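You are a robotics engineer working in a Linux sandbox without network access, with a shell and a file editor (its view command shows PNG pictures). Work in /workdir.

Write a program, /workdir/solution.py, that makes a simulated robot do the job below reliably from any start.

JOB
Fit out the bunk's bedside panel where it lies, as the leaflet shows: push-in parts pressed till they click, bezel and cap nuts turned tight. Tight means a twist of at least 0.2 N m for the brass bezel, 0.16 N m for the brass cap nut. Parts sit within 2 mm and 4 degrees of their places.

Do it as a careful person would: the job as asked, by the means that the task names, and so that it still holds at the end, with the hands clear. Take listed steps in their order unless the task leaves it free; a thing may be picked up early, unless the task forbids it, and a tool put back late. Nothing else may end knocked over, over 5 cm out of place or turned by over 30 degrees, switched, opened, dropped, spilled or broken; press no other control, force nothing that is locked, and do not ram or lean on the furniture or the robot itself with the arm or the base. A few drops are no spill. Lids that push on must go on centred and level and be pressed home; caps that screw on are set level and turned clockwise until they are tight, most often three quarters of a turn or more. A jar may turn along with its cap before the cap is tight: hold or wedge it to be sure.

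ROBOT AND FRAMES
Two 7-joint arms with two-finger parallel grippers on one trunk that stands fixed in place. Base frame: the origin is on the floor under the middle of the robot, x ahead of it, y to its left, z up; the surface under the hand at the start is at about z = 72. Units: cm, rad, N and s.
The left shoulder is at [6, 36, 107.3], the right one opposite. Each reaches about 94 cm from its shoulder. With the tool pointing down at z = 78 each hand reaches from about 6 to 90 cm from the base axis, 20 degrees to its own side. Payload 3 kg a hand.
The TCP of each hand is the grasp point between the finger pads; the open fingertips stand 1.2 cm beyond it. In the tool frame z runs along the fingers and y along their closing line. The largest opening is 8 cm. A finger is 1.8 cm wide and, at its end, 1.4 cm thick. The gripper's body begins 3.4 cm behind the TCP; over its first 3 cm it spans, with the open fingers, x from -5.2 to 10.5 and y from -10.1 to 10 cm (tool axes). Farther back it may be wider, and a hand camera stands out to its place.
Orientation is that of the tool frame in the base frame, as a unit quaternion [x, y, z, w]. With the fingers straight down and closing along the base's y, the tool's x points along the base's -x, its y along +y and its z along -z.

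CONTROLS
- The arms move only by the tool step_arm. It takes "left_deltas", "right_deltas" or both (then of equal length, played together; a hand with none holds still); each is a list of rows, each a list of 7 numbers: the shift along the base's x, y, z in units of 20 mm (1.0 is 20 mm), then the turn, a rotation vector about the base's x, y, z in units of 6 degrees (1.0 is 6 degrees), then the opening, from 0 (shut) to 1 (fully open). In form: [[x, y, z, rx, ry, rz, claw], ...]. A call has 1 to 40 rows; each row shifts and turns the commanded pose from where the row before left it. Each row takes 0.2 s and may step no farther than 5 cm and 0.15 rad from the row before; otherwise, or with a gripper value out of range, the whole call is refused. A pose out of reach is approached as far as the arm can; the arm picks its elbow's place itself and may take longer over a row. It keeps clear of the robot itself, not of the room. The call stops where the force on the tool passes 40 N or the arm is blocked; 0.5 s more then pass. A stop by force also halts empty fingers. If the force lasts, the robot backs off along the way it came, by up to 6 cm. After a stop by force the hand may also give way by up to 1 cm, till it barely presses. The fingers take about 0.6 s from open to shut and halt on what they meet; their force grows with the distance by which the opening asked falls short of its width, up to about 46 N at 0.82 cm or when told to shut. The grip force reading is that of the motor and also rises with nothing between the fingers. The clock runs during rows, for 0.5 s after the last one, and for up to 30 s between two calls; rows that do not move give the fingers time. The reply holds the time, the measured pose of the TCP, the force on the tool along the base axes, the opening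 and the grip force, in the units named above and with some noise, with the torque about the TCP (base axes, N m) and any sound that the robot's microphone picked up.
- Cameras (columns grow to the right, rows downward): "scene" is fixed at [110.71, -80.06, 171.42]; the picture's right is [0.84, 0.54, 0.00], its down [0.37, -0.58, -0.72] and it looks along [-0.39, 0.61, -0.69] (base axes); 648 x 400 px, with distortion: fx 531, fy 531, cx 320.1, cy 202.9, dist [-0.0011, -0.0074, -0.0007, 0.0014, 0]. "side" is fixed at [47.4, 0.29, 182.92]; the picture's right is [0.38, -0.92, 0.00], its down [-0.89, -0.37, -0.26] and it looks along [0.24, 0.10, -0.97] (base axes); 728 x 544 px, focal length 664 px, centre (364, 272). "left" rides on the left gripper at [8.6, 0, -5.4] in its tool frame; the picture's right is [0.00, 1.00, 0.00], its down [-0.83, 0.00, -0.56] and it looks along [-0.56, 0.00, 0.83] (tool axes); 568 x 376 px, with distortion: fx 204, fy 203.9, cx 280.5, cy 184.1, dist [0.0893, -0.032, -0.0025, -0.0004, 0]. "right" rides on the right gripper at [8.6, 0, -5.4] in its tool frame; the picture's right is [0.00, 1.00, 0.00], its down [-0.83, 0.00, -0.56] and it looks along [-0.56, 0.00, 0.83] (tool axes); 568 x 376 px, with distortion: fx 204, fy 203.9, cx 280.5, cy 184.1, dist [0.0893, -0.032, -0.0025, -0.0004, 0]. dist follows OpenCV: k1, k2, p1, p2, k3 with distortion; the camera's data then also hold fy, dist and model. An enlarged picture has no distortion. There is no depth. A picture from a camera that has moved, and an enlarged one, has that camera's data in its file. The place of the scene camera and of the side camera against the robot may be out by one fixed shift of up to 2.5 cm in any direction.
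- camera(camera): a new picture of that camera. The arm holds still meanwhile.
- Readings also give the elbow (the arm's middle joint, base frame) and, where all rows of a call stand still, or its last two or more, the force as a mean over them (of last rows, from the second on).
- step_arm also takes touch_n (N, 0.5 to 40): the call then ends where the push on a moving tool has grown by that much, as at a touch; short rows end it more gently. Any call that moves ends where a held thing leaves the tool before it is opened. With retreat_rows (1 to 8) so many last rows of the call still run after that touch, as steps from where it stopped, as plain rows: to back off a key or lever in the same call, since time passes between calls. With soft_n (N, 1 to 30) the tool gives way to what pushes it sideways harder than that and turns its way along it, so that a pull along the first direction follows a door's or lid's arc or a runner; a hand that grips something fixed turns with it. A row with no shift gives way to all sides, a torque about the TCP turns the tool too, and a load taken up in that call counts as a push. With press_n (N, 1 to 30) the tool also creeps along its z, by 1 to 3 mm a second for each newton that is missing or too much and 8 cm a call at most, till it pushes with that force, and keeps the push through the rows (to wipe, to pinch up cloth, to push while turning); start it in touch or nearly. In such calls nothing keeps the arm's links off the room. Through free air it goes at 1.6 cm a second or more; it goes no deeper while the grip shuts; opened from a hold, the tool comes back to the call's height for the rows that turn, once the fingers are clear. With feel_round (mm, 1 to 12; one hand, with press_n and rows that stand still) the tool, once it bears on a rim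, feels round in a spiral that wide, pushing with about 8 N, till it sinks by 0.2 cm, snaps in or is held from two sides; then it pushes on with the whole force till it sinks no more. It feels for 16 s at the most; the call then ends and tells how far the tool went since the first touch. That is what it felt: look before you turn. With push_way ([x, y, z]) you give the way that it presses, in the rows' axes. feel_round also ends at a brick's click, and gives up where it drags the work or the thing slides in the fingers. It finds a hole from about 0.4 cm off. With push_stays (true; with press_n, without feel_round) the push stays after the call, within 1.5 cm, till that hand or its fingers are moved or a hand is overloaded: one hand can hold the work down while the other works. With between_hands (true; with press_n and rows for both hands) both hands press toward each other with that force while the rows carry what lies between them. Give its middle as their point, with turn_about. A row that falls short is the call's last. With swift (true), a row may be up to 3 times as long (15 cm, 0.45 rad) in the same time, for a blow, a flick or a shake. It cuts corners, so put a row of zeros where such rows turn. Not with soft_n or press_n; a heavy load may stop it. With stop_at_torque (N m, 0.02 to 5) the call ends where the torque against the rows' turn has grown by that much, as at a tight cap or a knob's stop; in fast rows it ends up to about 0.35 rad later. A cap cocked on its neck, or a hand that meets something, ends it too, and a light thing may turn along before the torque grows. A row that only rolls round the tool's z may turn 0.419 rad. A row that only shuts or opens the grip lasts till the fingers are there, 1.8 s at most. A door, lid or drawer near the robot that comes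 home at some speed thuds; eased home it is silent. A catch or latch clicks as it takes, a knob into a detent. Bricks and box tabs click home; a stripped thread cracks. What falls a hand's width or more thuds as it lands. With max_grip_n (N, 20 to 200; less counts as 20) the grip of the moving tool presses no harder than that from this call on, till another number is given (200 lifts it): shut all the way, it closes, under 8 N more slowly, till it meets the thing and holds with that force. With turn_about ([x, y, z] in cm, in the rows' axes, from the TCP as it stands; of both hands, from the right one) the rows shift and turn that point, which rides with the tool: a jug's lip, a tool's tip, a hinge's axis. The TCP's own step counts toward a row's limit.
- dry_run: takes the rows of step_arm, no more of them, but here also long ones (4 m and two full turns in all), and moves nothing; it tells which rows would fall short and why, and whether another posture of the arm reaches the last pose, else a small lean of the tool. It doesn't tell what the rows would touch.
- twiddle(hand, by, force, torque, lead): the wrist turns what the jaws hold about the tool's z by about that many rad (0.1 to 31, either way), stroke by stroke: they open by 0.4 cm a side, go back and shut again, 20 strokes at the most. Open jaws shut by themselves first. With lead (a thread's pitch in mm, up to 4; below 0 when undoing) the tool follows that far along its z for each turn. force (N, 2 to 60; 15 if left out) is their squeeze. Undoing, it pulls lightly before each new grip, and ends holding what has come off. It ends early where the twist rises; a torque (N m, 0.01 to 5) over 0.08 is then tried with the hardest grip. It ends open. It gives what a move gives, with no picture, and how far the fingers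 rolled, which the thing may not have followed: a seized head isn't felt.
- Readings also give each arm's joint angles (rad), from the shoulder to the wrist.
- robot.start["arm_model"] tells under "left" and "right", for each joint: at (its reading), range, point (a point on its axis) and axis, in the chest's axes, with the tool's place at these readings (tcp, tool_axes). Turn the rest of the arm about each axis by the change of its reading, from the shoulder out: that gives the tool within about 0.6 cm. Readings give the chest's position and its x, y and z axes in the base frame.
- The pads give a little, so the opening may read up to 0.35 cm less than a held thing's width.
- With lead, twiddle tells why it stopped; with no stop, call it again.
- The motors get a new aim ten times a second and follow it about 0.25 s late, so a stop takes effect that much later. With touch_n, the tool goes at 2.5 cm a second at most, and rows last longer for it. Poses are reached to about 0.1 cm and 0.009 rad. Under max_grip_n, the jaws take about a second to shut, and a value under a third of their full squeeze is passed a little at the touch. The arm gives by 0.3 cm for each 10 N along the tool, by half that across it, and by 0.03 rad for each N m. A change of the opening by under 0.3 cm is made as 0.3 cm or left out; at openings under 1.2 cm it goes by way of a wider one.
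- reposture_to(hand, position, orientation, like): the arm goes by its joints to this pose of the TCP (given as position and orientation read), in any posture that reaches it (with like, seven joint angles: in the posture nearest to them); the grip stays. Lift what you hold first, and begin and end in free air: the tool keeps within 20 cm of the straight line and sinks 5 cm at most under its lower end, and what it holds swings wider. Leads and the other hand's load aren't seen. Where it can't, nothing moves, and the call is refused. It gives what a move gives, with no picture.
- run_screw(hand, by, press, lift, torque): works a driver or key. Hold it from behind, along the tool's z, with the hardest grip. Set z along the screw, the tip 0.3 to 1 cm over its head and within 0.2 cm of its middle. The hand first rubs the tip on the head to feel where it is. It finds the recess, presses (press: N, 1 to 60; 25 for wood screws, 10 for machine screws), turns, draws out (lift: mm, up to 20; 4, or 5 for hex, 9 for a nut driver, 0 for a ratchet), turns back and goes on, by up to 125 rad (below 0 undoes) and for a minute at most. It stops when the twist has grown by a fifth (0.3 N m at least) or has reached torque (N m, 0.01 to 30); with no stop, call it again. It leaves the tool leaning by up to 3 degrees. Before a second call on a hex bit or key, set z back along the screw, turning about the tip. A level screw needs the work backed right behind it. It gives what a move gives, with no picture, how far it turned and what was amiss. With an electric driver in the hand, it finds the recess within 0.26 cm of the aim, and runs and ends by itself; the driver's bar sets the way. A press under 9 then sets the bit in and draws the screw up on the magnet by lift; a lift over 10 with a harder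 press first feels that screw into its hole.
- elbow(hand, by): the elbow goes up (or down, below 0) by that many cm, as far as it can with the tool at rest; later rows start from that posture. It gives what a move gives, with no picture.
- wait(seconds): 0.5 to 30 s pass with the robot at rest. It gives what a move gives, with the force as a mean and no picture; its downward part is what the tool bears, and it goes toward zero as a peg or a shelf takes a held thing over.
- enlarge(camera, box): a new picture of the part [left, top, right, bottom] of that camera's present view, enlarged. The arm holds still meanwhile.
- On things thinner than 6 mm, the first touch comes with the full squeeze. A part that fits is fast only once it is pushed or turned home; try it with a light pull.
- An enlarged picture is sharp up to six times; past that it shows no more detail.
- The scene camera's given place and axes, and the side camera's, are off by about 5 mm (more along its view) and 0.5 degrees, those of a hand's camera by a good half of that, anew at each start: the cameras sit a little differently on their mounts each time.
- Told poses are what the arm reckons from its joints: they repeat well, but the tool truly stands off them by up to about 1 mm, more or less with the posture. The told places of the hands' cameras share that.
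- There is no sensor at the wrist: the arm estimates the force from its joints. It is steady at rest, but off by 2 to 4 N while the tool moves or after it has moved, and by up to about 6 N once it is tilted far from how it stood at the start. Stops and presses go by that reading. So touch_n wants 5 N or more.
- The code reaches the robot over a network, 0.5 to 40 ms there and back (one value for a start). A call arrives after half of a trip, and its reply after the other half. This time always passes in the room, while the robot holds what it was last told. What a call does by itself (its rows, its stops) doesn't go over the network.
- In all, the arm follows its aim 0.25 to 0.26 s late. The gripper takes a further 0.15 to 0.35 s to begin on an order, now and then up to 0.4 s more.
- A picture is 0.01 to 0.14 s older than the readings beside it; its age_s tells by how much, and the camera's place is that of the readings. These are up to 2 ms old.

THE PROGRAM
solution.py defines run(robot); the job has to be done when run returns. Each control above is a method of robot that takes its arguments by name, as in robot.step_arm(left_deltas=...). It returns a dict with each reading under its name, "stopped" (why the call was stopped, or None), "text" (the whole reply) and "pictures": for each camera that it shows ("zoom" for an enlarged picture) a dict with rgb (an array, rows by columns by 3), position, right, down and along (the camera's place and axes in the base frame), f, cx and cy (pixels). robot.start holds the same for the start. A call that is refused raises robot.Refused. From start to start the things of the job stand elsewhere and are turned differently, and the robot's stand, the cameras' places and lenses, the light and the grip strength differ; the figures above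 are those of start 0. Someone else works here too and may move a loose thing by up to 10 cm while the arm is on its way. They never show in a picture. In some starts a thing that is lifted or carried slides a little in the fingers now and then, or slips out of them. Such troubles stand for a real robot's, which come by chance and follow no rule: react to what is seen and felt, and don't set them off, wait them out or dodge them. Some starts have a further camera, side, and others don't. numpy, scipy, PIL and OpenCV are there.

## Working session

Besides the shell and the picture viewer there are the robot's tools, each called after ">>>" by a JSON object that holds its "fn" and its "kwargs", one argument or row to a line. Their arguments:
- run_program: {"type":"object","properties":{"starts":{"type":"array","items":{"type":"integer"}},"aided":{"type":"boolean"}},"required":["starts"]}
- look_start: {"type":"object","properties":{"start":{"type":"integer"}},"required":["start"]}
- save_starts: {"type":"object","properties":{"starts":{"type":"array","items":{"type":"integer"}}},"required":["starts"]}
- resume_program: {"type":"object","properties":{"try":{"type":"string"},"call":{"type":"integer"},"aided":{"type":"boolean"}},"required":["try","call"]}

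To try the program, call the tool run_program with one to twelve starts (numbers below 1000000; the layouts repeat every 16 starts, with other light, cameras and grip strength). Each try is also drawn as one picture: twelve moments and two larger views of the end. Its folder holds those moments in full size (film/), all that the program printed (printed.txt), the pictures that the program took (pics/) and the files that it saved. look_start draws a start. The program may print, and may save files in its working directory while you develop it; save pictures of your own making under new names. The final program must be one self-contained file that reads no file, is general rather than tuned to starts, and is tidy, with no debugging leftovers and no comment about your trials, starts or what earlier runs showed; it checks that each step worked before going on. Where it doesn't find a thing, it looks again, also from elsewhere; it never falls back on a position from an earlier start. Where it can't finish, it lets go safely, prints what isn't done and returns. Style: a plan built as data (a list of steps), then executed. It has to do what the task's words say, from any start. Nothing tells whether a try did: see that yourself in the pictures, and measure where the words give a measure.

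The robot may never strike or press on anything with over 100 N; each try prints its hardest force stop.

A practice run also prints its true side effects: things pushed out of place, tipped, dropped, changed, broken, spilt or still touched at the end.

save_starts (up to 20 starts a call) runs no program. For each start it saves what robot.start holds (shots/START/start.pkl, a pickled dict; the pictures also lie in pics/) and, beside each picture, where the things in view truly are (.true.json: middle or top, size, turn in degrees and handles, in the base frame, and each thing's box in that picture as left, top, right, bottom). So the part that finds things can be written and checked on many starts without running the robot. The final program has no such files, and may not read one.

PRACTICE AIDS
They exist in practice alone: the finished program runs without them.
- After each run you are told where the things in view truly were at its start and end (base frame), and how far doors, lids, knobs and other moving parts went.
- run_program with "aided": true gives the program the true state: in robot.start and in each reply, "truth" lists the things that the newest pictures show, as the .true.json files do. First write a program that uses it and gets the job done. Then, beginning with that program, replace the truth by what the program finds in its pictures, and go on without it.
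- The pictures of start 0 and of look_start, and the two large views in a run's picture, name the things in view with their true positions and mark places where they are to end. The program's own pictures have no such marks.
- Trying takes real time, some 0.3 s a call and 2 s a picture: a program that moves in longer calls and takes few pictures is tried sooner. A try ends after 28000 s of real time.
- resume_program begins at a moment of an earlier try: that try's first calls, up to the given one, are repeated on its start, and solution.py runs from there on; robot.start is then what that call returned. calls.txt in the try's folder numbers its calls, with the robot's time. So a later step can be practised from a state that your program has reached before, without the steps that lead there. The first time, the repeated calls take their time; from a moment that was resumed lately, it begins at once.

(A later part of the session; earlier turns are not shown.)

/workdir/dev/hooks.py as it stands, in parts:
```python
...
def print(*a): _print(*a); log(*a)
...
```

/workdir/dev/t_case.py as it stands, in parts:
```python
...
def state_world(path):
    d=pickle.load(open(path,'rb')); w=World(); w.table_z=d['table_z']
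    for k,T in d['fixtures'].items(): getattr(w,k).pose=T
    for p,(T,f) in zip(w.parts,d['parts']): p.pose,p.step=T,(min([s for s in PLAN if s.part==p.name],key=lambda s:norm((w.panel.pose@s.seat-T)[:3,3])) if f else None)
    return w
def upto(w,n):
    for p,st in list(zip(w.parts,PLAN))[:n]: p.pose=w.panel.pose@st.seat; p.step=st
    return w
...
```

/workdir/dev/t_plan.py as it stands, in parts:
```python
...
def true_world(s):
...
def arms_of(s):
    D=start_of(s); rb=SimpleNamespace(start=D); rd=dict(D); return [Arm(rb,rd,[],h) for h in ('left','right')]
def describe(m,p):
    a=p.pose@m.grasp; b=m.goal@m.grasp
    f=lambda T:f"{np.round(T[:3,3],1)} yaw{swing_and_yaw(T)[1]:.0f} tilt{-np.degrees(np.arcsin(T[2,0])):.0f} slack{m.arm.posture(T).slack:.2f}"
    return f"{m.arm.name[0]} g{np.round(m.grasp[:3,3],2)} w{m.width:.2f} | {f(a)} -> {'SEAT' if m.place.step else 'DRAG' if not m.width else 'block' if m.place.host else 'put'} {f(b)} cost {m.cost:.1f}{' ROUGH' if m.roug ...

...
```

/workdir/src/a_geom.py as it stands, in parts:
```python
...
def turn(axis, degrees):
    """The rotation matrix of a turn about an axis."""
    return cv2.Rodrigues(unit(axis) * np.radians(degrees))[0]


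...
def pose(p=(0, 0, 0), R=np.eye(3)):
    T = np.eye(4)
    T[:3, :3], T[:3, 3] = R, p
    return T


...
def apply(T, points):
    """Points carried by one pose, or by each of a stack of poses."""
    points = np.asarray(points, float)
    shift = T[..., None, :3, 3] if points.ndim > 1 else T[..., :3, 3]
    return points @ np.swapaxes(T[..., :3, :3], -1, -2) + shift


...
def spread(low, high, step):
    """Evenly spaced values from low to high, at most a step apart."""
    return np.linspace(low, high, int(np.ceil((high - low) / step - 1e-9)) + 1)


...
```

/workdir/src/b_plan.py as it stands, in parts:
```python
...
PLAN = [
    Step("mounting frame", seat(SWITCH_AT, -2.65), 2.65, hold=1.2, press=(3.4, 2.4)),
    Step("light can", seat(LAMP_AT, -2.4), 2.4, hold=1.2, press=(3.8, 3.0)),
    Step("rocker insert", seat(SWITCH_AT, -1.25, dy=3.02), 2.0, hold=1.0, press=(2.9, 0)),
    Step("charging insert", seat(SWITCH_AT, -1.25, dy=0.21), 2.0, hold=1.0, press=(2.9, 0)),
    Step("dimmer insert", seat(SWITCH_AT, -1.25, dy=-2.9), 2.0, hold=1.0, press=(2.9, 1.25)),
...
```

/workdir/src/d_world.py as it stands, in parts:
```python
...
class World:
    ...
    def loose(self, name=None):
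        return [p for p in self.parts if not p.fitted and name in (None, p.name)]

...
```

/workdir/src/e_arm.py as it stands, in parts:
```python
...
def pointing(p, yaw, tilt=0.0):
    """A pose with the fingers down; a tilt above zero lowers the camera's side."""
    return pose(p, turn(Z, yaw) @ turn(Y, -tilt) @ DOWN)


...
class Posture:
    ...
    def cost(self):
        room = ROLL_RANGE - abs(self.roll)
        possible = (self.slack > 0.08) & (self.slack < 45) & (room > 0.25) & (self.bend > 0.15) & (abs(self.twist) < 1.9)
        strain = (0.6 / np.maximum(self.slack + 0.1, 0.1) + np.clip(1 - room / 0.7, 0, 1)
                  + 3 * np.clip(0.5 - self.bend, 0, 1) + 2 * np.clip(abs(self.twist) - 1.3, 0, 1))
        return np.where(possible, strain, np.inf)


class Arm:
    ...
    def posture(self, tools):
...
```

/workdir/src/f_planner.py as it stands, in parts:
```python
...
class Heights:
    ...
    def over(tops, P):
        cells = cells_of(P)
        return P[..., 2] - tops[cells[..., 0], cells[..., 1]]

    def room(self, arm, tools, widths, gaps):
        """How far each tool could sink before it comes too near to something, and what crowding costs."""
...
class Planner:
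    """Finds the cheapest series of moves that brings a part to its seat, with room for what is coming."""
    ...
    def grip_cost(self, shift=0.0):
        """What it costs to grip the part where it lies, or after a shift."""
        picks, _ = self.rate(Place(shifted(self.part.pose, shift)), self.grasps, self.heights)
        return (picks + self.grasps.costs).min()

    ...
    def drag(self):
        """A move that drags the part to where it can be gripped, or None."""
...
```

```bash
s=s.replace("{'SEAT' if m.place.step else","{'SEAT' if m.place.step else 'DRAG' if not m.width else")
s=s.replace("'heard: pop', 'at 40 N')","'heard: pop', 'at 40 N', 'DRAG', 'left the tool', 'repo0')")
open('dev/hooks.py','w').write(s)
s=open('dev/t_plan.py').read()
s=s[:s.index("if __name__")].replace("{'SEAT' if m.place.step else","{'SEAT' if m.place.step else 'DRAG' if not m.width else")+'''
def bench_of(w,s):
    b=Assembly.__new__(Assembly); b.world=w; b.arms=arms_of(s); b.find=lambda name:[p for p in w.loose(name) if p.pose is not None]; return b
def walk(b,first=0,last=18,quiet=True):
    for n in range(first,last):
        if not b.find(PLAN[n].part): print('  no pose',PLAN[n].part); p=b.world.loose(PLAN[n].part)[0]; p.pose=b.world.panel.pose@PLAN[n].seat; p.step=PLAN[n]; continue
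        for i in range(6):
            t=time.time()
            try: m=b.make_room(PLAN[n:]) or b.next_move(PLAN[n:])
            except Trouble as e:
                print('  NO PLAN',e,f'{time.time()-t:.1f}s'); p=b.world.loose(PLAN[n].part)[0]; p.pose=b.world.panel.pose@PLAN[n].seat; p.step=PLAN[n]; break
            p=m.part
            if not quiet or not m.place.step and (p.name!=PLAN[n].part or m.rough or i>0) or m.cost>16 or time.time()-t>5: print(' ',n,p.name[-12:].ljust(12),describe(m,p),f'{time.time()-t:.1f}s')
            p.pose=m.goal
            if m.place.step: p.step=m.place.step; break
if __name__=='__main__':
  import os
  for s in map(int,sys.argv[1:]):
    w=true_world(s); print('START',s)
    f=glob.glob(f'../runs/*_start{s}/s0.state')
    if f:
        d=pickle.load(open(sorted(f)[-1],'rb'))
        for k in ('leaflet','rack','block'): getattr(w,k).pose=d['fixtures'][k]
        for p,(T,_) in zip(w.parts,d['parts']):
            if p.name=='peg': p.pose=T
    walk(bench_of(w,s),quiet=not os.environ.get('ALL'))
'''
open('dev/t_plan.py','w').write(s)
E
cd dev; (python t_plan.py 1 9 10 15 0 2 3 4 > /tmp/p1.txt 2>&1 &  python t_plan.py 5 6 7 8 11 12 13 14 > /tmp/p2.txt 2>&1; wait); cat /tmp/p1.txt /tmp/p2.txt | cut -c1-190
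```

```text
START 1
  0 unting frame l g[ 4.71 -0.15  3.9 ] w1.18 | [ 58.1 -10.   75.9] yaw174 tilt-0 slack10.24 -> SEAT [77.4  2.8 76.4] yaw0 tilt-0 slack1.29 cost 9.9 9.3s
  2 ocker insert r g[0.9 0.  1.8] w2.40 | [ 65.2 -35.6  73.7] yaw107 tilt30 slack15.14 -> put [63.4 -0.3 77. ] yaw-60 tilt-60 slack7.36 cost 12.1 6.5s
  3 rging insert r g[0.9 0.  1.8] w2.00 | [ 73.  -19.6  73.9] yaw87 tilt30 slack10.83 -> put [63.4 -0.3 77. ] yaw-60 tilt-60 slack7.36 cost 11.9 17.7s
  3 rging insert l g[0.  0.  3.3] w2.00 | [63.   0.5 78.4] yaw-60 tilt-0 slack13.01 -> SEAT [77.5  7.7 77.2] yaw-90 tilt-0 slack3.19 cost 5.5 10.1s
  4 immer insert r g[ 0.9 -0.   2.3] w2.36 | [ 64.4 -29.   74.1] yaw86 tilt-45 slack13.64 -> put [63.4 -0.3 77.4] yaw120 tilt45 slack9.29 cost 12.0 16.7s
  4 immer insert l g[0.  0.  3.3] w2.36 | [63.   0.5 78.4] yaw-60 tilt0 slack13.01 -> SEAT [77.5  4.6 77.2] yaw-90 tilt0 slack2.01 cost 5.5 11.4s
  6 switch cover l g[0.   0.   1.55] w5.20 | [68.6 -9.4 73.6] yaw-122 tilt0 slack2.17 -> SEAT [77.5  7.5 76.7] yaw-90 tilt0 slack3.04 cost 5.9 12.7s
  8 dimmer knob  r g[0.  0.  1.7] w2.20 | [ 64.3 -20.4  73.7] yaw113 tilt-15 slack18.42 -> SEAT [77.5  4.6 78.6] yaw180 tilt-15 slack2.06 cost 8.5 14.2s
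  9 brass bezel  l g[-0.4   0.11  2.88] w5.80 | [92.8 45.4 74.9] yaw-168 tilt-34 slack0.51 -> put [65.7 54.8 74.9] yaw134 tilt-34 slack17.29 cost 12.8 ROUGH 3.9s
  12 book bar     l g[-3.  -0.   1.6] w1.80 | [55.2 19.1 73.6] yaw-84 tilt0 slack26.80 -> put [66.  57.5 73.6] yaw-90 tilt0 slack15.48 cost 11.1 0.2s
  16 peg          r g[ 0.97 -0.47  3.35] w6.63 | [ 87.3 -19.7  73.9] yaw167 tilt-26 slack2.77 -> put [ 58.2 -21.5  74. ] yaw1 tilt-11 slack21.17 cost 21.9 ROUGH 22.9s
  16 peg          r g[ 0.92 -0.25  4.  ] w1.17 | [ 58.  -22.2  73.9] yaw-90 tilt-42 slack22.46 -> block [ 79.7 -16.3  76.4] yaw75 tilt45 slack6.66 cost 14.0 19.1s
  16 peg          r g[-0.   0.   6.3] w2.20 | [ 80.  -15.4  78.7] yaw30 tilt-0 slack3.46 -> SEAT [65.8  6.5 80. ] yaw45 tilt0 slack7.04 cost 6.3 14.8s
  NO PLAN there is no way to grip the peg 16.0s
START 9
  2 ocker insert r g[0.9 0.  2.8] w2.40 | [ 74.7 -60.1  73.7] yaw-18 tilt30 slack1.04 -> put [ 70.5 -25.4  78. ] yaw-90 tilt-60 slack11.40 cost 12.8 7.6s
  3 rging insert r g[ 0.97 -0.   -0.  ] w2.00 | [ 91.7 -37.   74. ] yaw-144 tilt-45 slack0.80 -> put [ 58. -45.  74.] yaw90 tilt-45 slack22.34 cost 18.8 ROUGH 8.0s
  3 rging insert r g[0.9 0.  1.8] w2.00 | [ 58.  -46.8  73.9] yaw90 tilt30 slack21.22 -> put [ 63.  -25.4  77. ] yaw-90 tilt-60 slack17.53 cost 11.7 8.0s
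  4 immer insert r g[0.9 0.  2.3] w2.36 | [ 83.4 -53.2  74.1] yaw142 tilt-45 slack4.14 -> put [ 63.  -25.4  77.4] yaw90 tilt45 slack19.26 cost 12.5 6.7s
  7 ledge board  l g[0.  0.  4.3] w1.00 | [83.4 23.5 76.7] yaw-90 tilt0 slack1.62 -> put [66.  20.5 76.3] yaw-120 tilt0 slack17.76 cost 10.6 7.1s
  7 opal lens    l g[ 0.39 -0.53  1.9 ] w4.60 | [91.3 25.1 73.9] yaw130 tilt-45 slack0.23 -> put [70.  -0.9 77.1] yaw-144 tilt-45 slack7.90 cost 16.4 ROUGH 1.8s
  12 book bar     l g[-5.   0.   1.6] w1.80 | [56.1 -1.5 73.6] yaw-102 tilt0 slack16.56 -> put [68.5 33.8 73.6] yaw-120 tilt0 slack16.63 cost 11.1 0.2s
  16 peg          r g[0.95 0.   4.  ] w1.17 | [ 67.1 -54.9  73.9] yaw-67 tilt-42 slack4.12 -> block [ 79.6 -36.5  76.4] yaw60 tilt45 slack8.80 cost 13.9 10.0s
  16 peg          r g[-0.   0.   6.3] w2.20 | [ 80.1 -35.6  78.7] yaw60 tilt0 slack6.17 -> SEAT [ 65.8 -18.5  80. ] yaw90 tilt-0 slack18.01 cost 6.2 5.5s
  17 peg          r g[ 0.95 -0.    4.  ] w1.15 | [ 72.6 -34.1  74. ] yaw-109 tilt-18 slack13.59 -> put [ 58.  -45.8  73.9] yaw-90 tilt-18 slack23.55 cost 21.0 5.4s
  17 peg          r g[0.95 0.   4.  ] w1.17 | [ 58.  -45.8  73.9] yaw90 tilt-42 slack22.63 -> block [ 79.6 -36.5  76.4] yaw60 tilt45 slack8.80 cost 13.8 4.4s
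START 10
  2 ocker insert r g[ 0.9 -0.   1.8] w2.40 | [ 74.1 -27.1  73.7] yaw92 tilt30 slack9.59 -> put [ 63.4 -20.3  77. ] yaw-60 tilt-60 slack9.98 cost 12.9 6.3s
  3 rging insert r g[0.9 0.  1.8] w2.00 | [ 55.7 -26.3  73.9] yaw77 tilt30 slack26.23 -> put [ 63.4 -20.3  77. ] yaw-60 tilt-60 slack9.98 cost 11.9 7.1s
  4 immer insert r g[0.9 0.  2.3] w2.36 | [ 88.7 -31.6  74.1] yaw55 tilt30 slack1.20 -> put [ 63.4 -20.3  77.4] yaw-60 tilt-60 slack10.10 cost 12.0 6.3s
  10 book bar     l g[ 0.  -0.   2.2] w0.00 | [57.9 -6.8 74.2] yaw-0 tilt-0 slack12.18 -> DRAG [56.4 -5.5 74.2] yaw-0 tilt-0 slack14.13 cost 9.7 ROUGH 1.2s
  no pose peg
  no pose peg
START 15
  2 ocker insert r g[0.9 0.  1.8] w2.40 | [ 56.4 -44.8  73.7] yaw36 tilt30 slack25.64 -> put [ 63.4 -15.3  77. ] yaw-60 tilt-60 slack9.83 cost 13.4 6.2s
  3 rging insert r g[0.9  0.   1.45] w2.00 | [ 70.  -24.5  73.9] yaw-59 tilt0 slack14.29 -> put [ 63.  -14.5  77.1] yaw90 tilt0 slack18.95 cost 16.4 7.9s
  3 rging insert r g[0.9 0.  1.8] w2.00 | [ 63.  -14.9  77.1] yaw90 tilt30 slack19.05 -> put [ 63.4 -15.3  77. ] yaw-60 tilt-60 slack9.83 cost 11.8 6.9s
  4 immer insert r g[0.9 0.  2.3] w2.36 | [ 58.8 -39.   74.1] yaw-1 tilt-45 slack9.36 -> put [ 63.  -15.4  77.4] yaw90 tilt45 slack18.54 cost 11.8 6.1s
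  6 switch cover r g[4.99 0.3  1.7 ] w1.62 | [ 89.2 -23.5  73.7] yaw-166 tilt-30 slack2.74 -> put [65.5  1.7 76.9] yaw-90 tilt-30 slack11.96 cost 17.6 0.4s
  no pose peg
  no pose peg
START 0
  0 ocker insert r g[1.64 0.01 2.52] w2.44 | [87.8 -9.2 74.4] yaw-174 tilt-26 slack0.46 -> put [ 57.2 -22.   74.4] yaw148 tilt-26 slack24.37 cost 23.1 ROUGH 5.1s
  2 ocker insert l g[0.9 0.  1.8] w2.40 | [ 57.8 -22.4  73.7] yaw-30 tilt30 slack6.97 -> put [ 62.2 -10.   77. ] yaw-150 tilt-60 slack7.75 cost 13.9 6.4s
  3 rging insert r g[0.9 0.  3.3] w2.00 | [ 58.  -30.1  73.9] yaw-45 tilt-30 slack18.85 -> put [ 63.4 -10.3  78.4] yaw120 tilt60 slack9.71 cost 15.3 7.8s
  4 immer insert r g[0.9 0.  3.3] w2.36 | [ 86.3 -23.4  74.1] yaw33 tilt30 slack4.62 -> put [ 63.4 -10.3  78.4] yaw-60 tilt-60 slack9.71 cost 13.2 6.1s
  12 book bar     l g[3.  0.  1.6] w1.80 | [57.2 10.1 73.6] yaw-99 tilt-0 slack21.66 -> put [67.5 47.1 73.6] yaw-120 tilt-0 slack16.70 cost 11.6 0.2s
  no pose peg
  no pose peg
START 2
  0 immer insert r g[1.4  0.33 1.16] w3.61 | [86.9 -6.  74.6] yaw-160 tilt-26 slack0.34 -> put [62.7 -8.7 77.7] yaw134 tilt-26 slack17.42 cost 26.1 ROUGH 4.8s
  2 ocker insert r g[0.86 0.17 1.56] w3.14 | [ 87.8 -18.2  73.7] yaw36 tilt19 slack0.75 -> put [62.8 14.5 76.8] yaw0 tilt19 slack7.78 cost 20.0 ROUGH 8.4s
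  2 ocker insert r g[0.9 0.  1.8] w2.40 | [63.  14.3 76.9] yaw90 tilt30 slack8.07 -> put [62.2 15.  77. ] yaw150 tilt-60 slack4.42 cost 13.0 6.0s
  3 rging insert l g[0.9  0.   1.45] w2.00 | [ 57.7 -14.7  73.9] yaw-2 tilt-0 slack7.07 -> put [63.   7.  77.1] yaw-90 tilt-0 slack15.96 cost 17.0 7.3s
  3 rging insert r g[0.9 0.  1.8] w2.00 | [63.   6.6 77.1] yaw90 tilt30 slack11.78 -> put [ 71.  -10.3  77. ] yaw-60 tilt-60 slack2.78 cost 12.3 6.3s
  4 immer insert r g[0.9 0.  2.3] w2.36 | [63.  -9.8 77.2] yaw90 tilt30 slack17.88 -> put [ 63.4 -10.3  77.4] yaw-60 tilt-60 slack9.47 cost 11.7 5.9s
  16 peg          r g[0.7 0.  4. ] w1.19 | [ 74.2 -21.2  73.7] yaw145 tilt-3 slack10.16 -> put [ 65.7 -21.9  73.7] yaw-60 tilt-3 slack17.58 cost 21.8 14.8s
  16 peg          r g[0.95 0.   4.  ] w1.17 | [ 65.7 -21.9  73.9] yaw120 tilt-42 slack16.60 -> block [ 79.9 -26.4  76.4] yaw75 tilt45 slack6.92 cost 13.9 12.6s
  16 peg          r g[0.  0.  6.3] w2.20 | [ 80.1 -25.4  78.7] yaw90 tilt0 slack5.38 -> SEAT [65.8 -3.5 80. ] yaw90 tilt-0 slack12.32 cost 6.2 8.2s
  17 peg          r g[0.95 0.   4.  ] w1.15 | [ 92.7 -32.   73.9] yaw21 tilt33 slack0.29 -> put [ 58.  -30.8  73.9] yaw90 tilt33 slack23.52 cost 25.1 8.1s
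  17 peg          r g[0.95 0.   4.  ] w1.17 | [ 58.  -30.8  73.9] yaw90 tilt-42 slack20.75 -> block [ 79.9 -26.4  76.4] yaw75 tilt45 slack6.92 cost 13.9 4.3s
START 3
  2 ocker insert r g[0.9 0.  3.3] w2.40 | [ 91.  -45.6  73.7] yaw171 tilt-30 slack1.45 -> put [ 70.5 -25.4  78.4] yaw90 tilt60 slack11.55 cost 16.1 5.6s
  3 rging insert r g[0.9  0.   1.45] w2.90 | [ 85.2 -48.8  73.9] yaw170 tilt-15 slack3.73 -> put [ 63.  -24.5  77.1] yaw-0 tilt-15 slack16.44 cost 17.3 7.3s
  3 rging insert r g[0.9 0.  1.8] w2.00 | [ 63.  -24.8  77.1] yaw90 tilt30 slack20.42 -> put [ 70.5 -25.4  77. ] yaw-90 tilt-60 slack11.14 cost 11.7 6.5s
  4 immer insert r g[0.9  0.   1.45] w2.36 | [ 87.7 -35.4  74.1] yaw21 tilt15 slack2.02 -> put [63.  -1.  77.2] yaw90 tilt15 slack14.88 cost 17.3 6.6s
  4 immer insert l g[0.9 0.  2.3] w2.36 | [63.  -0.1 77.2] yaw-90 tilt30 slack14.54 -> put [62.2 -8.4 77.4] yaw-150 tilt-60 slack8.85 cost 11.7 5.9s
  16 peg          r g[ 0.7 -0.   6.3] w2.20 | [ 75.  -43.7  73.8] yaw-27 tilt-27 slack0.61 -> block [ 79.7 -36.3  78.6] yaw76 tilt60 slack5.63 cost 17.0 10.3s
  16 peg          r g[ 0.  -0.   6.3] w2.20 | [ 79.9 -35.6  78.6] yaw76 tilt0 slack6.34 -> SEAT [ 65.8 -18.5  80. ] yaw90 tilt0 slack18.03 cost 6.2 5.6s
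  17 peg          r g[0.95 0.   4.  ] w1.15 | [ 88.4 -24.9  73.9] yaw172 tilt-18 slack1.34 -> put [ 58.  -45.8  73.9] yaw-90 tilt-18 slack23.56 cost 21.3 5.1s
  17 peg          r g[0.95 0.   4.  ] w1.17 | [ 58.  -45.8  73.9] yaw90 tilt-42 slack22.64 -> block [ 79.4 -36.4  76.3] yaw61 tilt45 slack8.80 cost 13.8 4.2s
START 4
  2 ocker insert r g[0.9 0.  1.8] w2.40 | [ 61.9 -30.2  73.7] yaw47 tilt30 slack21.57 -> put [ 63.4 -10.3  77. ] yaw-60 tilt-60 slack9.33 cost 14.1 7.0s
  3 rging insert r g[ 0.9 -0.   1.8] w2.00 | [ 70.1 -43.3  73.9] yaw-5 tilt30 slack9.21 -> put [ 63.4 -10.3  77. ] yaw-60 tilt-60 slack9.33 cost 13.3 7.5s
  4 immer insert r g[0.9 0.  2.3] w2.36 | [ 60.5 -36.   74.1] yaw107 tilt30 slack19.41 -> put [ 63.4 -10.3  77.5] yaw-60 tilt-60 slack9.46 cost 11.7 5.9s
  9 peg          l g[0.7 0.  5.9] w2.20 | [85.8 18.8 73.9] yaw-20 tilt12 slack1.54 -> put [ 59.3 -20.3  73.8] yaw-120 tilt12 slack2.92 cost 23.6 5.7s
  16 peg          r g[ 0.95 -0.    4.  ] w1.17 | [ 58.3 -21.9  73.9] yaw60 tilt-42 slack12.62 -> block [ 79.7 -26.3  76.5] yaw65 tilt45 slack8.56 cost 13.9 9.2s
  16 peg          r g[-0.   0.   6.3] w2.20 | [ 80.1 -25.5  78.8] yaw80 tilt0 slack5.45 -> SEAT [65.8 -3.5 80. ] yaw90 tilt-0 slack12.31 cost 6.2 5.0s
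  17 peg          r g[0.95 0.   4.  ] w1.15 | [ 87.5 -21.3  74. ] yaw54 tilt18 slack0.54 -> put [ 57.7 -21.9  73.9] yaw120 tilt18 slack22.71 cost 22.2 5.2s
  17 peg          r g[0.95 0.   4.  ] w1.17 | [ 57.7 -21.9  73.9] yaw120 tilt-42 slack22.65 -> block [ 79.7 -26.3  76.5] yaw65 tilt45 slack8.56 cost 13.8 4.3s
START 5
  1 light can    l g[-0.63  0.51  3.44] w5.70 | [91.3 17.9 75.4] yaw174 tilt-30 slack0.28 -> put [65.7 30.3 75.4] yaw111 tilt-30 slack19.69 cost 14.5 ROUGH 4.1s
  2 ocker insert r g[0.9 0.  1.8] w2.40 | [ 65.3 -50.8  73.7] yaw87 tilt30 slack14.11 -> put [ 63.  -25.4  77. ] yaw-90 tilt-60 slack17.53 cost 12.8 7.1s
  3 rging insert r g[0.9 0.  1.8] w2.00 | [ 72.3 -33.3  73.9] yaw62 tilt30 slack14.29 -> put [ 70.5 -25.4  77. ] yaw-90 tilt-60 slack11.14 cost 11.7 8.2s
  4 immer insert r g[0.9 0.  2.3] w2.36 | [ 59.8 -52.6  74.1] yaw75 tilt30 slack19.59 -> put [ 70.5 -25.4  77.5] yaw-90 tilt-60 slack11.27 cost 11.6 6.6s
  16 peg          r g[0.8 0.  3.3] w6.60 | [ 75.7 -40.   73.8] yaw5 tilt-0 slack9.67 -> put [ 66.  -46.5  73.8] yaw-30 tilt-0 slack17.90 cost 21.5 11.5s
  16 peg          r g[0.95 0.   4.  ] w1.17 | [ 65.7 -47.1  73.9] yaw-120 tilt-42 slack17.45 -> block [ 79.6 -36.4  76.4] yaw59 tilt45 slack9.02 cost 13.8 9.8s
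  16 peg          r g[-0.  -0.   6.3] w2.20 | [ 80.1 -35.5  78.7] yaw89 tilt-0 slack6.18 -> SEAT [ 65.8 -18.5  80. ] yaw45 tilt0 slack18.02 cost 6.2 6.4s
  17 peg          r g[0.8 0.  3.3] w6.60 | [ 80.8 -32.3  73.8] yaw89 tilt-0 slack3.64 -> put [ 66.  -46.5  73.8] yaw150 tilt0 slack17.90 cost 22.4 5.9s
  17 peg          r g[0.95 0.   4.  ] w1.17 | [ 65.7 -47.1  73.9] yaw-120 tilt-42 slack17.45 -> block [ 79.6 -36.4  76.4] yaw59 tilt45 slack9.02 cost 13.8 4.8s
START 6
  0 immer insert r g[1.1  0.   1.29] w2.38 | [ 86.9 -25.   74.3] yaw61 tilt15 slack0.60 -> put [ 66.3 -50.9  74.3] yaw59 tilt15 slack17.53 cost 18.3 ROUGH 6.0s
  2 ocker insert r g[ 0.9  -0.45  1.56] w3.13 | [ 89.1 -55.8  73.7] yaw159 tilt-30 slack1.50 -> put [ 63.4 -29.5  76.9] yaw-0 tilt-30 slack10.91 cost 19.0 7.7s
  2 ocker insert r g[0.9 0.  1.8] w2.40 | [ 63.  -29.7  76.9] yaw90 tilt30 slack20.48 -> put [ 70.5 -30.4  77. ] yaw-90 tilt-60 slack10.60 cost 12.0 6.1s
  3 rging insert r g[0.9 0.  2.8] w2.00 | [ 55.7 -43.5  73.9] yaw77 tilt30 slack25.34 -> put [ 70.5 -30.4  78. ] yaw-90 tilt-60 slack10.86 cost 12.0 7.3s
  4 immer insert r g[0.9 0.  2.3] w2.36 | [ 65.8 -51.8  74.1] yaw60 tilt30 slack16.76 -> put [ 70.5 -30.4  77.4] yaw-90 tilt-60 slack10.73 cost 11.6 6.3s
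  12 book bar     l g[-3.   0.   1.6] w1.80 | [55.  -7.4 73.6] yaw-86 tilt0 slack13.82 -> put [67.5 27.1 73.6] yaw-120 tilt0 slack17.04 cost 10.6 0.2s
  16 peg          r g[0.95 0.   4.  ] w1.17 | [ 59.3 -54.8  73.9] yaw-9 tilt-42 slack7.13 -> block [ 79.5 -41.4  76.4] yaw61 tilt45 slack8.07 cost 13.9 11.3s
  16 peg          r g[0.  0.  6.3] w2.20 | [ 79.9 -40.6  78.7] yaw76 tilt0 slack6.18 -> SEAT [ 65.8 -23.5  80. ] yaw90 tilt-0 slack19.24 cost 6.2 6.6s
  17 peg          r g[0.95 0.   4.  ] w1.15 | [ 56.1 -30.5  73.9] yaw-103 tilt-18 slack26.99 -> put [ 58.  -41.8  73.9] yaw-90 tilt-18 slack24.37 cost 22.2 6.0s
  17 peg          r g[0.95 0.   4.  ] w1.17 | [ 58.  -41.8  73.9] yaw90 tilt-42 slack22.54 -> block [ 79.5 -41.4  76.4] yaw61 tilt45 slack8.07 cost 13.8 4.8s
START 7
  2 ocker insert l g[0.9 0.  2.3] w2.40 | [ 57.2 -22.9  73.7] yaw-9 tilt30 slack6.22 -> put [ 62.2 -10.   77.4] yaw-150 tilt-60 slack7.89 cost 13.3 7.1s
  3 rging insert r g[0.9 0.  1.8] w2.00 | [ 69.8 -38.5  73.9] yaw12 tilt30 slack10.41 -> put [ 63.4 -10.3  77. ] yaw-60 tilt-60 slack9.35 cost 13.0 7.1s
  4 immer insert r g[0.9 0.  2.3] w2.36 | [ 60.5 -33.2  74.1] yaw27 tilt-45 slack8.85 -> put [ 63.4 -10.3  77.4] yaw120 tilt45 slack11.86 cost 11.9 6.6s
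  12 book bar     r g[3.  0.  1.6] w1.80 | [56.2  6.1 73.6] yaw88 tilt-0 slack13.76 -> put [ 68.6 -33.   73.6] yaw150 tilt-0 slack16.53 cost 10.6 0.2s
  16 peg          r g[0.7 0.  6.3] w2.20 | [ 74.6 -18.   73.8] yaw-28 tilt-27 slack0.92 -> block [ 79.9 -26.1  78.7] yaw76 tilt60 slack6.75 cost 15.8 10.5s
  16 peg          r g[-0.   0.   6.3] w2.20 | [ 80.  -25.4  78.7] yaw91 tilt0 slack5.50 -> SEAT [65.8 -3.5 80. ] yaw45 tilt-0 slack12.33 cost 6.2 6.8s
START 8
  0 peg          r g[0.97 0.21 3.4 ] w6.56 | [ 86.7 -10.4  73.9] yaw180 tilt-22 slack0.79 -> put [ 66.  -27.7  73.9] yaw-75 tilt-23 slack16.19 cost 24.6 ROUGH 5.0s
  2 ocker insert r g[0.9 0.  3.3] w2.40 | [ 69.5 -31.3  73.7] yaw94 tilt-45 slack11.45 -> put [ 63.  -15.4  78.4] yaw90 tilt45 slack18.85 cost 13.8 6.5s
  3 rging insert l g[0.9  0.   1.45] w2.90 | [ 57.1 -16.3  73.9] yaw10 tilt0 slack6.39 -> put [63.   2.  77.1] yaw180 tilt0 slack13.60 cost 16.5 8.6s
  3 rging insert r g[0.9 0.  1.8] w2.00 | [63.   1.7 77.1] yaw90 tilt30 slack13.92 -> put [ 63.4 -15.3  77. ] yaw-60 tilt-60 slack9.85 cost 11.8 7.3s
  4 immer insert r g[0.9  0.   1.45] w2.36 | [ 86.1 -23.3  74.1] yaw43 tilt15 slack2.14 -> put [63.   1.5 77.2] yaw90 tilt15 slack13.77 cost 17.3 7.5s
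  4 immer insert l g[0.9 0.  2.3] w2.36 | [63.   2.4 77.2] yaw-90 tilt30 slack15.50 -> put [ 62.2 -15.   77.4] yaw-150 tilt-60 slack4.55 cost 11.7 6.0s
  9 brass bezel  l g[-0.41 -0.03  2.59] w5.80 | [93.  41.  74.6] yaw-165 tilt-34 slack0.48 -> put [70.2  9.3 77.7] yaw-146 tilt-34 slack13.04 cost 12.7 ROUGH 4.0s
  12 book bar     r g[-3.   0.   1.6] w1.80 | [55.9 11.3 73.6] yaw84 tilt0 slack10.60 -> put [ 68.6 -38.   73.6] yaw150 tilt0 slack16.58 cost 10.6 0.1s
  16 peg          r g[0.95 0.   4.  ] w1.17 | [ 66.7 -27.5  73.9] yaw-0 tilt-42 slack2.42 -> block [ 79.5 -31.2  76.4] yaw61 tilt45 slack9.16 cost 14.0 9.7s
  16 peg          r g[0.  0.  6.3] w2.20 | [ 80.  -30.4  78.7] yaw91 tilt0 slack6.08 -> SEAT [65.8 -8.5 80. ] yaw45 tilt0 slack14.56 cost 6.2 6.2s
  17 peg          r g[0.8 0.  3.3] w6.60 | [ 76.4 -34.6  73.7] yaw29 tilt-0 slack8.61 -> put [ 66.  -27.5  73.8] yaw30 tilt0 slack18.21 cost 21.6 5.0s
  17 peg          r g[0.95 0.   4.  ] w1.17 | [ 65.7 -26.9  73.9] yaw120 tilt-42 slack17.98 -> block [ 79.5 -31.2  76.4] yaw61 tilt45 slack9.16 cost 13.8 4.4s
START 11
  2 ocker insert r g[ 0.9  -0.    1.45] w2.40 | [ 65.  -56.6  73.7] yaw-16 tilt0 slack16.71 -> put [ 63.  -11.4  76.9] yaw90 tilt0 slack17.77 cost 16.7 7.2s
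  2 ocker insert r g[0.9 0.  1.8] w2.40 | [ 63.  -11.7  76.9] yaw90 tilt30 slack18.28 -> put [ 63.4 -20.3  77. ] yaw-60 tilt-60 slack9.98 cost 12.0 6.1s
  3 rging insert r g[0.9  0.   1.45] w2.00 | [ 56.  -47.9  73.9] yaw-21 tilt-15 slack22.46 -> put [ 63.  -19.5  77.1] yaw90 tilt-15 slack18.46 cost 16.8 9.0s
  3 rging insert r g[0.9 0.  1.8] w2.00 | [ 63.  -19.8  77.1] yaw90 tilt30 slack19.93 -> put [ 63.4 -20.3  77. ] yaw-60 tilt-60 slack9.98 cost 11.7 6.9s
  4 immer insert r g[0.9 0.  2.3] w2.36 | [ 61.1 -40.5  74.1] yaw83 tilt-45 slack18.28 -> put [ 63.  -20.4  77.4] yaw90 tilt45 slack19.12 cost 12.5 6.2s
  12 book bar     l g[-3.   0.   1.6] w1.80 | [56.4  5.1 73.6] yaw-81 tilt0 slack19.93 -> put [67.5 37.1 73.6] yaw-120 tilt0 slack17.66 cost 10.9 0.1s
  16 peg          r g[0.7 0.  6.3] w2.19 | [ 88.4 -29.2  73.8] yaw-116 tilt-42 slack0.92 -> block [ 80.5 -36.   78.7] yaw60 tilt45 slack8.75 cost 14.9 8.8s
  17 peg          r g[0.7 0.  6.3] w2.20 | [ 65.5 -38.5  73.8] yaw-165 tilt-27 slack13.65 -> block [ 80.7 -31.2  78.7] yaw75 tilt60 slack5.96 cost 16.1 4.4s
START 12
  0 peg          r g[0.97 0.01 3.34] w6.64 | [ 86.9 -21.7  73.9] yaw-14 tilt15 slack1.47 -> put [ 66.2 -32.4  73.9] yaw25 tilt0 slack19.03 cost 24.5 ROUGH 4.7s
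  2 ocker insert r g[0.9 0.  1.8] w2.40 | [ 65.9 -51.1  73.7] yaw55 tilt30 slack17.27 -> put [ 63.4 -20.3  77. ] yaw-60 tilt-60 slack9.97 cost 12.0 6.0s
  3 rging insert r g[0.9  0.45 1.45] w2.90 | [ 88.1 -45.8  73.9] yaw6 tilt15 slack1.28 -> put [ 63.4 -11.5  77.1] yaw180 tilt15 slack12.48 cost 17.7 9.3s
  3 rging insert l g[0.9 0.  1.8] w2.00 | [ 63.  -11.1  77.1] yaw-90 tilt30 slack9.67 -> put [ 62.2 -12.   77. ] yaw-150 tilt-60 slack6.43 cost 11.8 6.7s
  4 immer insert r g[0.9 0.  2.3] w2.36 | [ 74.3 -53.6  74.1] yaw-140 tilt-45 slack11.25 -> put [ 63.4 -20.3  77.4] yaw120 tilt45 slack13.06 cost 12.0 5.6s
  12 book bar     r g[3.  0.  1.6] w1.80 | [57.   5.  73.6] yaw93 tilt-0 slack13.86 -> put [ 68.6 -43.   73.6] yaw150 tilt-0 slack16.21 cost 11.3 0.2s
  15 rass cap nut r g[-0.27 -0.15  2.  ] w2.50 | [ 89.8 -36.5  74. ] yaw171 tilt-22 slack1.87 -> put [ 70.3 -19.3  77.2] yaw135 tilt-22 slack15.33 cost 11.4 ROUGH 3.5s
  16 peg          r g[0.92 0.25 4.  ] w1.17 | [ 66.3 -33.1  73.9] yaw-60 tilt-42 slack9.75 -> block [ 79.4 -31.4  76.4] yaw61 tilt45 slack9.19 cost 13.9 8.7s
START 13
  2 ocker insert r g[ 0.9 -0.   1.8] w2.40 | [ 75.  -42.8  73.7] yaw62 tilt30 slack11.10 -> put [ 63.4 -20.3  77. ] yaw-60 tilt-60 slack9.98 cost 12.1 6.5s
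  3 rging insert r g[0.9  0.   1.45] w2.90 | [ 81.6 -49.4  73.9] yaw88 tilt-0 slack2.79 -> put [ 63.  -11.5  77.1] yaw-0 tilt-0 slack17.86 cost 16.5 8.4s
  3 rging insert r g[0.9 0.  1.8] w2.00 | [ 63.  -11.8  77.1] yaw90 tilt30 slack18.36 -> put [ 63.4 -20.3  77. ] yaw-60 tilt-60 slack9.98 cost 11.7 7.0s
  4 immer insert r g[0.45 0.   1.8 ] w2.36 | [ 57.8 -50.2  73.6] yaw-31 tilt0 slack25.18 -> put [ 63.  -11.4  76.8] yaw90 tilt0 slack17.75 cost 16.6 6.8s
  4 immer insert r g[0.9 0.  2.3] w2.36 | [ 63.  -11.9  77.2] yaw90 tilt30 slack18.42 -> put [ 63.4 -20.3  77.4] yaw-60 tilt-60 slack10.10 cost 11.6 5.7s
  no pose peg
  no pose peg
START 14
  2 ocker insert r g[0.9 0.  3.3] w2.40 | [ 57.1 -40.8  73.7] yaw-12 tilt-30 slack16.78 -> put [ 63.  -20.4  78.4] yaw90 tilt60 slack18.16 cost 16.8 6.6s
  3 rging insert r g[ 1.53 -0.    1.45] w2.90 | [ 87.1 -16.   74.5] yaw158 tilt-22 slack1.14 -> put [ 63.  -19.5  77.7] yaw-90 tilt-22 slack20.52 cost 18.3 ROUGH 10.6s
  3 rging insert r g[0.9 0.  1.8] w2.00 | [ 63.3 -19.5  77.1] yaw180 tilt30 slack9.39 -> put [ 63.4 -20.3  77. ] yaw-60 tilt-60 slack9.97 cost 11.8 6.4s
  4 immer insert r g[0.45 0.   1.8 ] w2.36 | [ 63.4 -43.5  73.6] yaw-10 tilt0 slack21.11 -> put [ 63.  -11.4  76.8] yaw90 tilt0 slack17.74 cost 16.4 6.6s
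  4 immer insert r g[0.9 0.  2.3] w2.36 | [ 63.  -11.9  77.2] yaw90 tilt30 slack18.41 -> put [ 63.4 -20.3  77.4] yaw-60 tilt-60 slack10.09 cost 11.6 5.9s
  7 opal lens    l g[-0.2  -0.26  1.9 ] w4.60 | [92.3 30.5 73.9] yaw-178 tilt-30 slack0.59 -> put [70.2  4.3 77.1] yaw-143 tilt-30 slack10.38 cost 14.0 ROUGH 1.8s
  12 book bar     r g[5.  0.  1.6] w1.80 | [56.6 -3.3 73.6] yaw83 tilt-0 slack18.86 -> put [ 70.3 -35.   73.6] yaw150 tilt-0 slack14.89 cost 11.0 0.2s
  16 peg          r g[ 0.7 -0.   4. ] w1.23 | [ 70.1 -41.8  73.8] yaw-132 tilt-42 slack16.13 -> block [ 79.8 -36.   76.5] yaw60 tilt45 slack8.74 cost 14.2 8.8s
```

```bash
cd /workdir/dev; python - <<'E'
from t_case import *
w=state_world('../runs/023_start1/s17.state'); arms=arms_of(1); p=w.loose('peg')[0]; P=Planner(w,arms,p,PLAN[17]); H=P.heights
hull=apply(p.pose,p.shape.hull); print(hull.min(0),hull.max(0),H.over(H.exact,hull).min())
for bearing in range(0,360,20):
    row=[]
    for far in (2,3.5,6,9,12):
        shift=turn(Z,bearing)@(far,0,0); free=H.over(H.exact,hull+spread(0.1,1,0.1)[:,None,None]*shift).min()
        row.append(f'{free:5.2f} {P.grip_cost(shift) if free>-0.15 else 0:4.1f}')
    print(bearing,' | '.join(row))
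E
```

```text
[ 82.542 -10.007  71.986] [85.509 -3.389 74.167] -0.0026726377901269416
0 -0.00  inf | -0.00  inf | -0.00  inf | -3.26  0.0 | -9.44  0.0
20 -1.87  0.0 | -1.87  0.0 | -1.74  0.0 | -2.13  0.0 | -7.08  0.0
40 -1.98  0.0 | -1.98  0.0 | -1.98  0.0 | -1.98  0.0 | -2.23  0.0
60 -1.98  0.0 | -2.20  0.0 | -2.20  0.0 | -2.20  0.0 | -2.20  0.0
80 -2.20  0.0 | -2.50  0.0 | -2.50  0.0 | -2.50  0.0 | -2.50  0.0
100 -2.20  0.0 | -3.15  0.0 | -3.15  0.0 | -3.15  0.0 | -3.15  0.0
120 -1.98  0.0 | -2.93  0.0 | -3.15  0.0 | -6.04  0.0 | -6.42  0.0
140 -1.98  0.0 | -2.93  0.0 | -3.15  0.0 | -4.10  0.0 | -4.32  0.0
160 -1.98  0.0 | -1.98  0.0 | -2.82  0.0 | -2.93  0.0 | -3.15  0.0
180 -1.79  0.0 | -1.79  0.0 | -1.79  0.0 | -1.79  0.0 | -1.79  0.0
200 -1.79  0.0 | -1.79  0.0 | -1.79  0.0 | -1.79  0.0 | -1.79  0.0
220 -1.58  0.0 | -1.79  0.0 | -1.80  0.0 | -1.80  0.0 | -1.80  0.0
240 -1.27  0.0 | -1.79  0.0 | -1.80  0.0 | -1.80  0.0 | -1.80  0.0
260 -0.00  5.4 | -1.57  0.0 | -1.80  0.0 | -1.80  0.0 | -1.80  0.0
280 -0.00  3.6 | -0.00  2.7 | -0.00  3.5 | -0.00  2.7 | -0.00  2.7
300 -0.00  inf | -0.00  5.0 | -0.00  inf | -0.00  inf | -0.00  inf
320 -0.00  inf | -0.00  inf | -0.00  inf | -0.00  inf | -0.00  inf
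340 -0.00  inf | -0.00  inf | -0.00  inf | -0.56  0.0 | -5.82  0.0
```

```bash
cd /workdir/dev; python - <<'E'
from t_case import *
w=state_world('../runs/023_start1/s17.state'); arms=arms_of(1); p=w.loose('peg')[0]; P=Planner(w,arms,p,PLAN[17]); H=P.heights
m=P.drag(); print(m and describe(m,p))
w=true_world(1); d=pickle.load(open('../runs/023_start1/s0.state','rb'))
for k in ('leaflet','rack','block'): getattr(w,k).pose=d['fixtures'][k]
p=w.parts[16]; p.pose=d['parts'][16][0]; P=Planner(w,arms,p,PLAN[17]); H=P.heights; print(H.over(H.exact,apply(p.pose,p.shape.hull)).min()); m=P.drag(); print(m and describe(m,p))
hull=apply(p.pose,p.shape.hull);  crown = hull[hull[:, 2] > hull[:, 2].max() - 0.1].mean(0); print(crown)
tools = np.array([pointing(crown, yaw, tilt) @ pose((-0.9 * np.sign(tilt), 0, -1.2)) for yaw in range(0, 360, 30) for tilt in range(-45, 46, 15)])
print(arms[1].posture(tools).cost.reshape(12,7)); print(H.room(arms[1],tools,0,0)[0].reshape(12,7))
E
```

```text
r g[ 2.47 -0.53  5.85] w0.00 | [84.9 -9.  75.5] yaw30 tilt15 slack0.94 -> DRAG [ 85.5 -12.4  75.5] yaw30 tilt15 slack1.36 cost 12.2 ROUGH
-0.013880218356533192
None
[84.37  -9.243 74.155]
[[  inf   inf   inf   inf 0.663 0.617   inf]
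 [  inf   inf   inf   inf 0.576 0.791   inf]
 [  inf   inf   inf   inf   inf 0.237 0.179]
 [  inf   inf   inf   inf   inf   inf   inf]
 [  inf   inf   inf   inf   inf   inf   inf]
 [0.222 0.325   inf   inf   inf   inf   inf]
 [1.217 0.617 0.663   inf   inf   inf   inf]
 [  inf   inf 1.209   inf   inf   inf   inf]
 [0.204   inf   inf   inf   inf   inf   inf]
 [  inf   inf   inf   inf   inf   inf   inf]
 [  inf   inf   inf   inf   inf   inf   inf]
 [  inf   inf   inf   inf   inf 0.325 0.779]]
[[ -4.058   2.055   0.733   2.055   2.055   2.055  -0.8  ]
 [  0.181   1.167   0.733   2.055   2.055   2.055  -0.104]
 [ -2.667   0.4     0.733   2.055   2.055   0.856  -1.891]
 [ -0.476   0.285   0.758   0.892   0.966   1.719  -0.104]
 [  0.482   2.055   2.055   2.055   0.733  -0.559  -2.453]
 [  1.54    2.055   2.055   2.055   0.733   1.167  -1.05 ]
 [  0.895   2.055   2.055   2.055  -2.124  -7.073 -10.627]
 [  0.895   2.055   2.055   2.055   0.613  -4.021  -7.388]
 [  0.895   2.055   2.055   2.055   0.733   0.4    -2.667]
 [  0.895   1.719   0.966   0.892   0.758  -0.506  -3.254]
 [ -2.453  -0.559   0.733   2.055   2.055  -0.506  -3.254]
 [ -1.05    1.167   0.733   2.055   2.055   0.444  -2.78 ]]
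```

```bash
cd /workdir/dev; python - <<'E'
from t_case import *
arms=arms_of(1)
w=upto(true_world(1),17); d=pickle.load(open('../runs/023_start1/s0.state','rb'))
for k in ('leaflet','rack','block'): getattr(w,k).pose=d['fixtures'][k]
p=w.parts[17]; p.pose=d['parts'][16][0]; P=Planner(w,arms,p,PLAN[17]); H=P.heights
hull=apply(p.pose,p.shape.hull); print(p.pose)
for bearing in (260,280,300):
    row=[]
    for far in (2,3.5,6,9,12):
        shift=turn(Z,bearing)@(far,0,0); free=H.over(H.exact,hull+spread(0.1,1,0.1)[:,None,None]*shift).min()
        row.append(f'{free:5.2f} {P.grip_cost(shift) if free>-0.15 else 0:4.1f}')
    print(bearing,' | '.join(row))
E
```

```text
[[-0.011 -0.976  0.217 83.089]
 [ 0.049 -0.217 -0.975 -3.495]
 [ 0.999 -0.     0.05  72.784]
 [ 0.     0.     0.     1.   ]]
260 -0.01  inf | -1.57  0.0 | -1.80  0.0 | -1.80  0.0 | -1.80  0.0
280 -0.01  inf | -0.01  inf | -0.01  inf | -0.01  inf | -0.01  inf
300 -0.01  inf | -0.01  inf | -0.01  inf | -0.01  inf | -0.01  inf
```

```bash
cd /workdir; ls; wc -l src/*.py; cat dev/build.sh
```

```text
dev
pics
runs
shots
solution.py
src
start0
   272 src/a_geom.py
   145 src/b_parts.py
    41 src/b_plan.py
   260 src/c_vision.py
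   248 src/d_world.py
   172 src/e_arm.py
   366 src/f_planner.py
   168 src/g_bench.py
   146 src/h_hands.py
   286 src/i_fitting.py
  2104 total
#!/bin/bash
# dev build: sources + hooks + a runner
cd /workdir; if [ "$1" == final ]; then cat src/*.py > solution.py; else cat src/*.py dev/hooks.py "$@" > solution.py; fi; python -m py_compile solution.py && rm -rf __pycache__; wc -l solution.py
```

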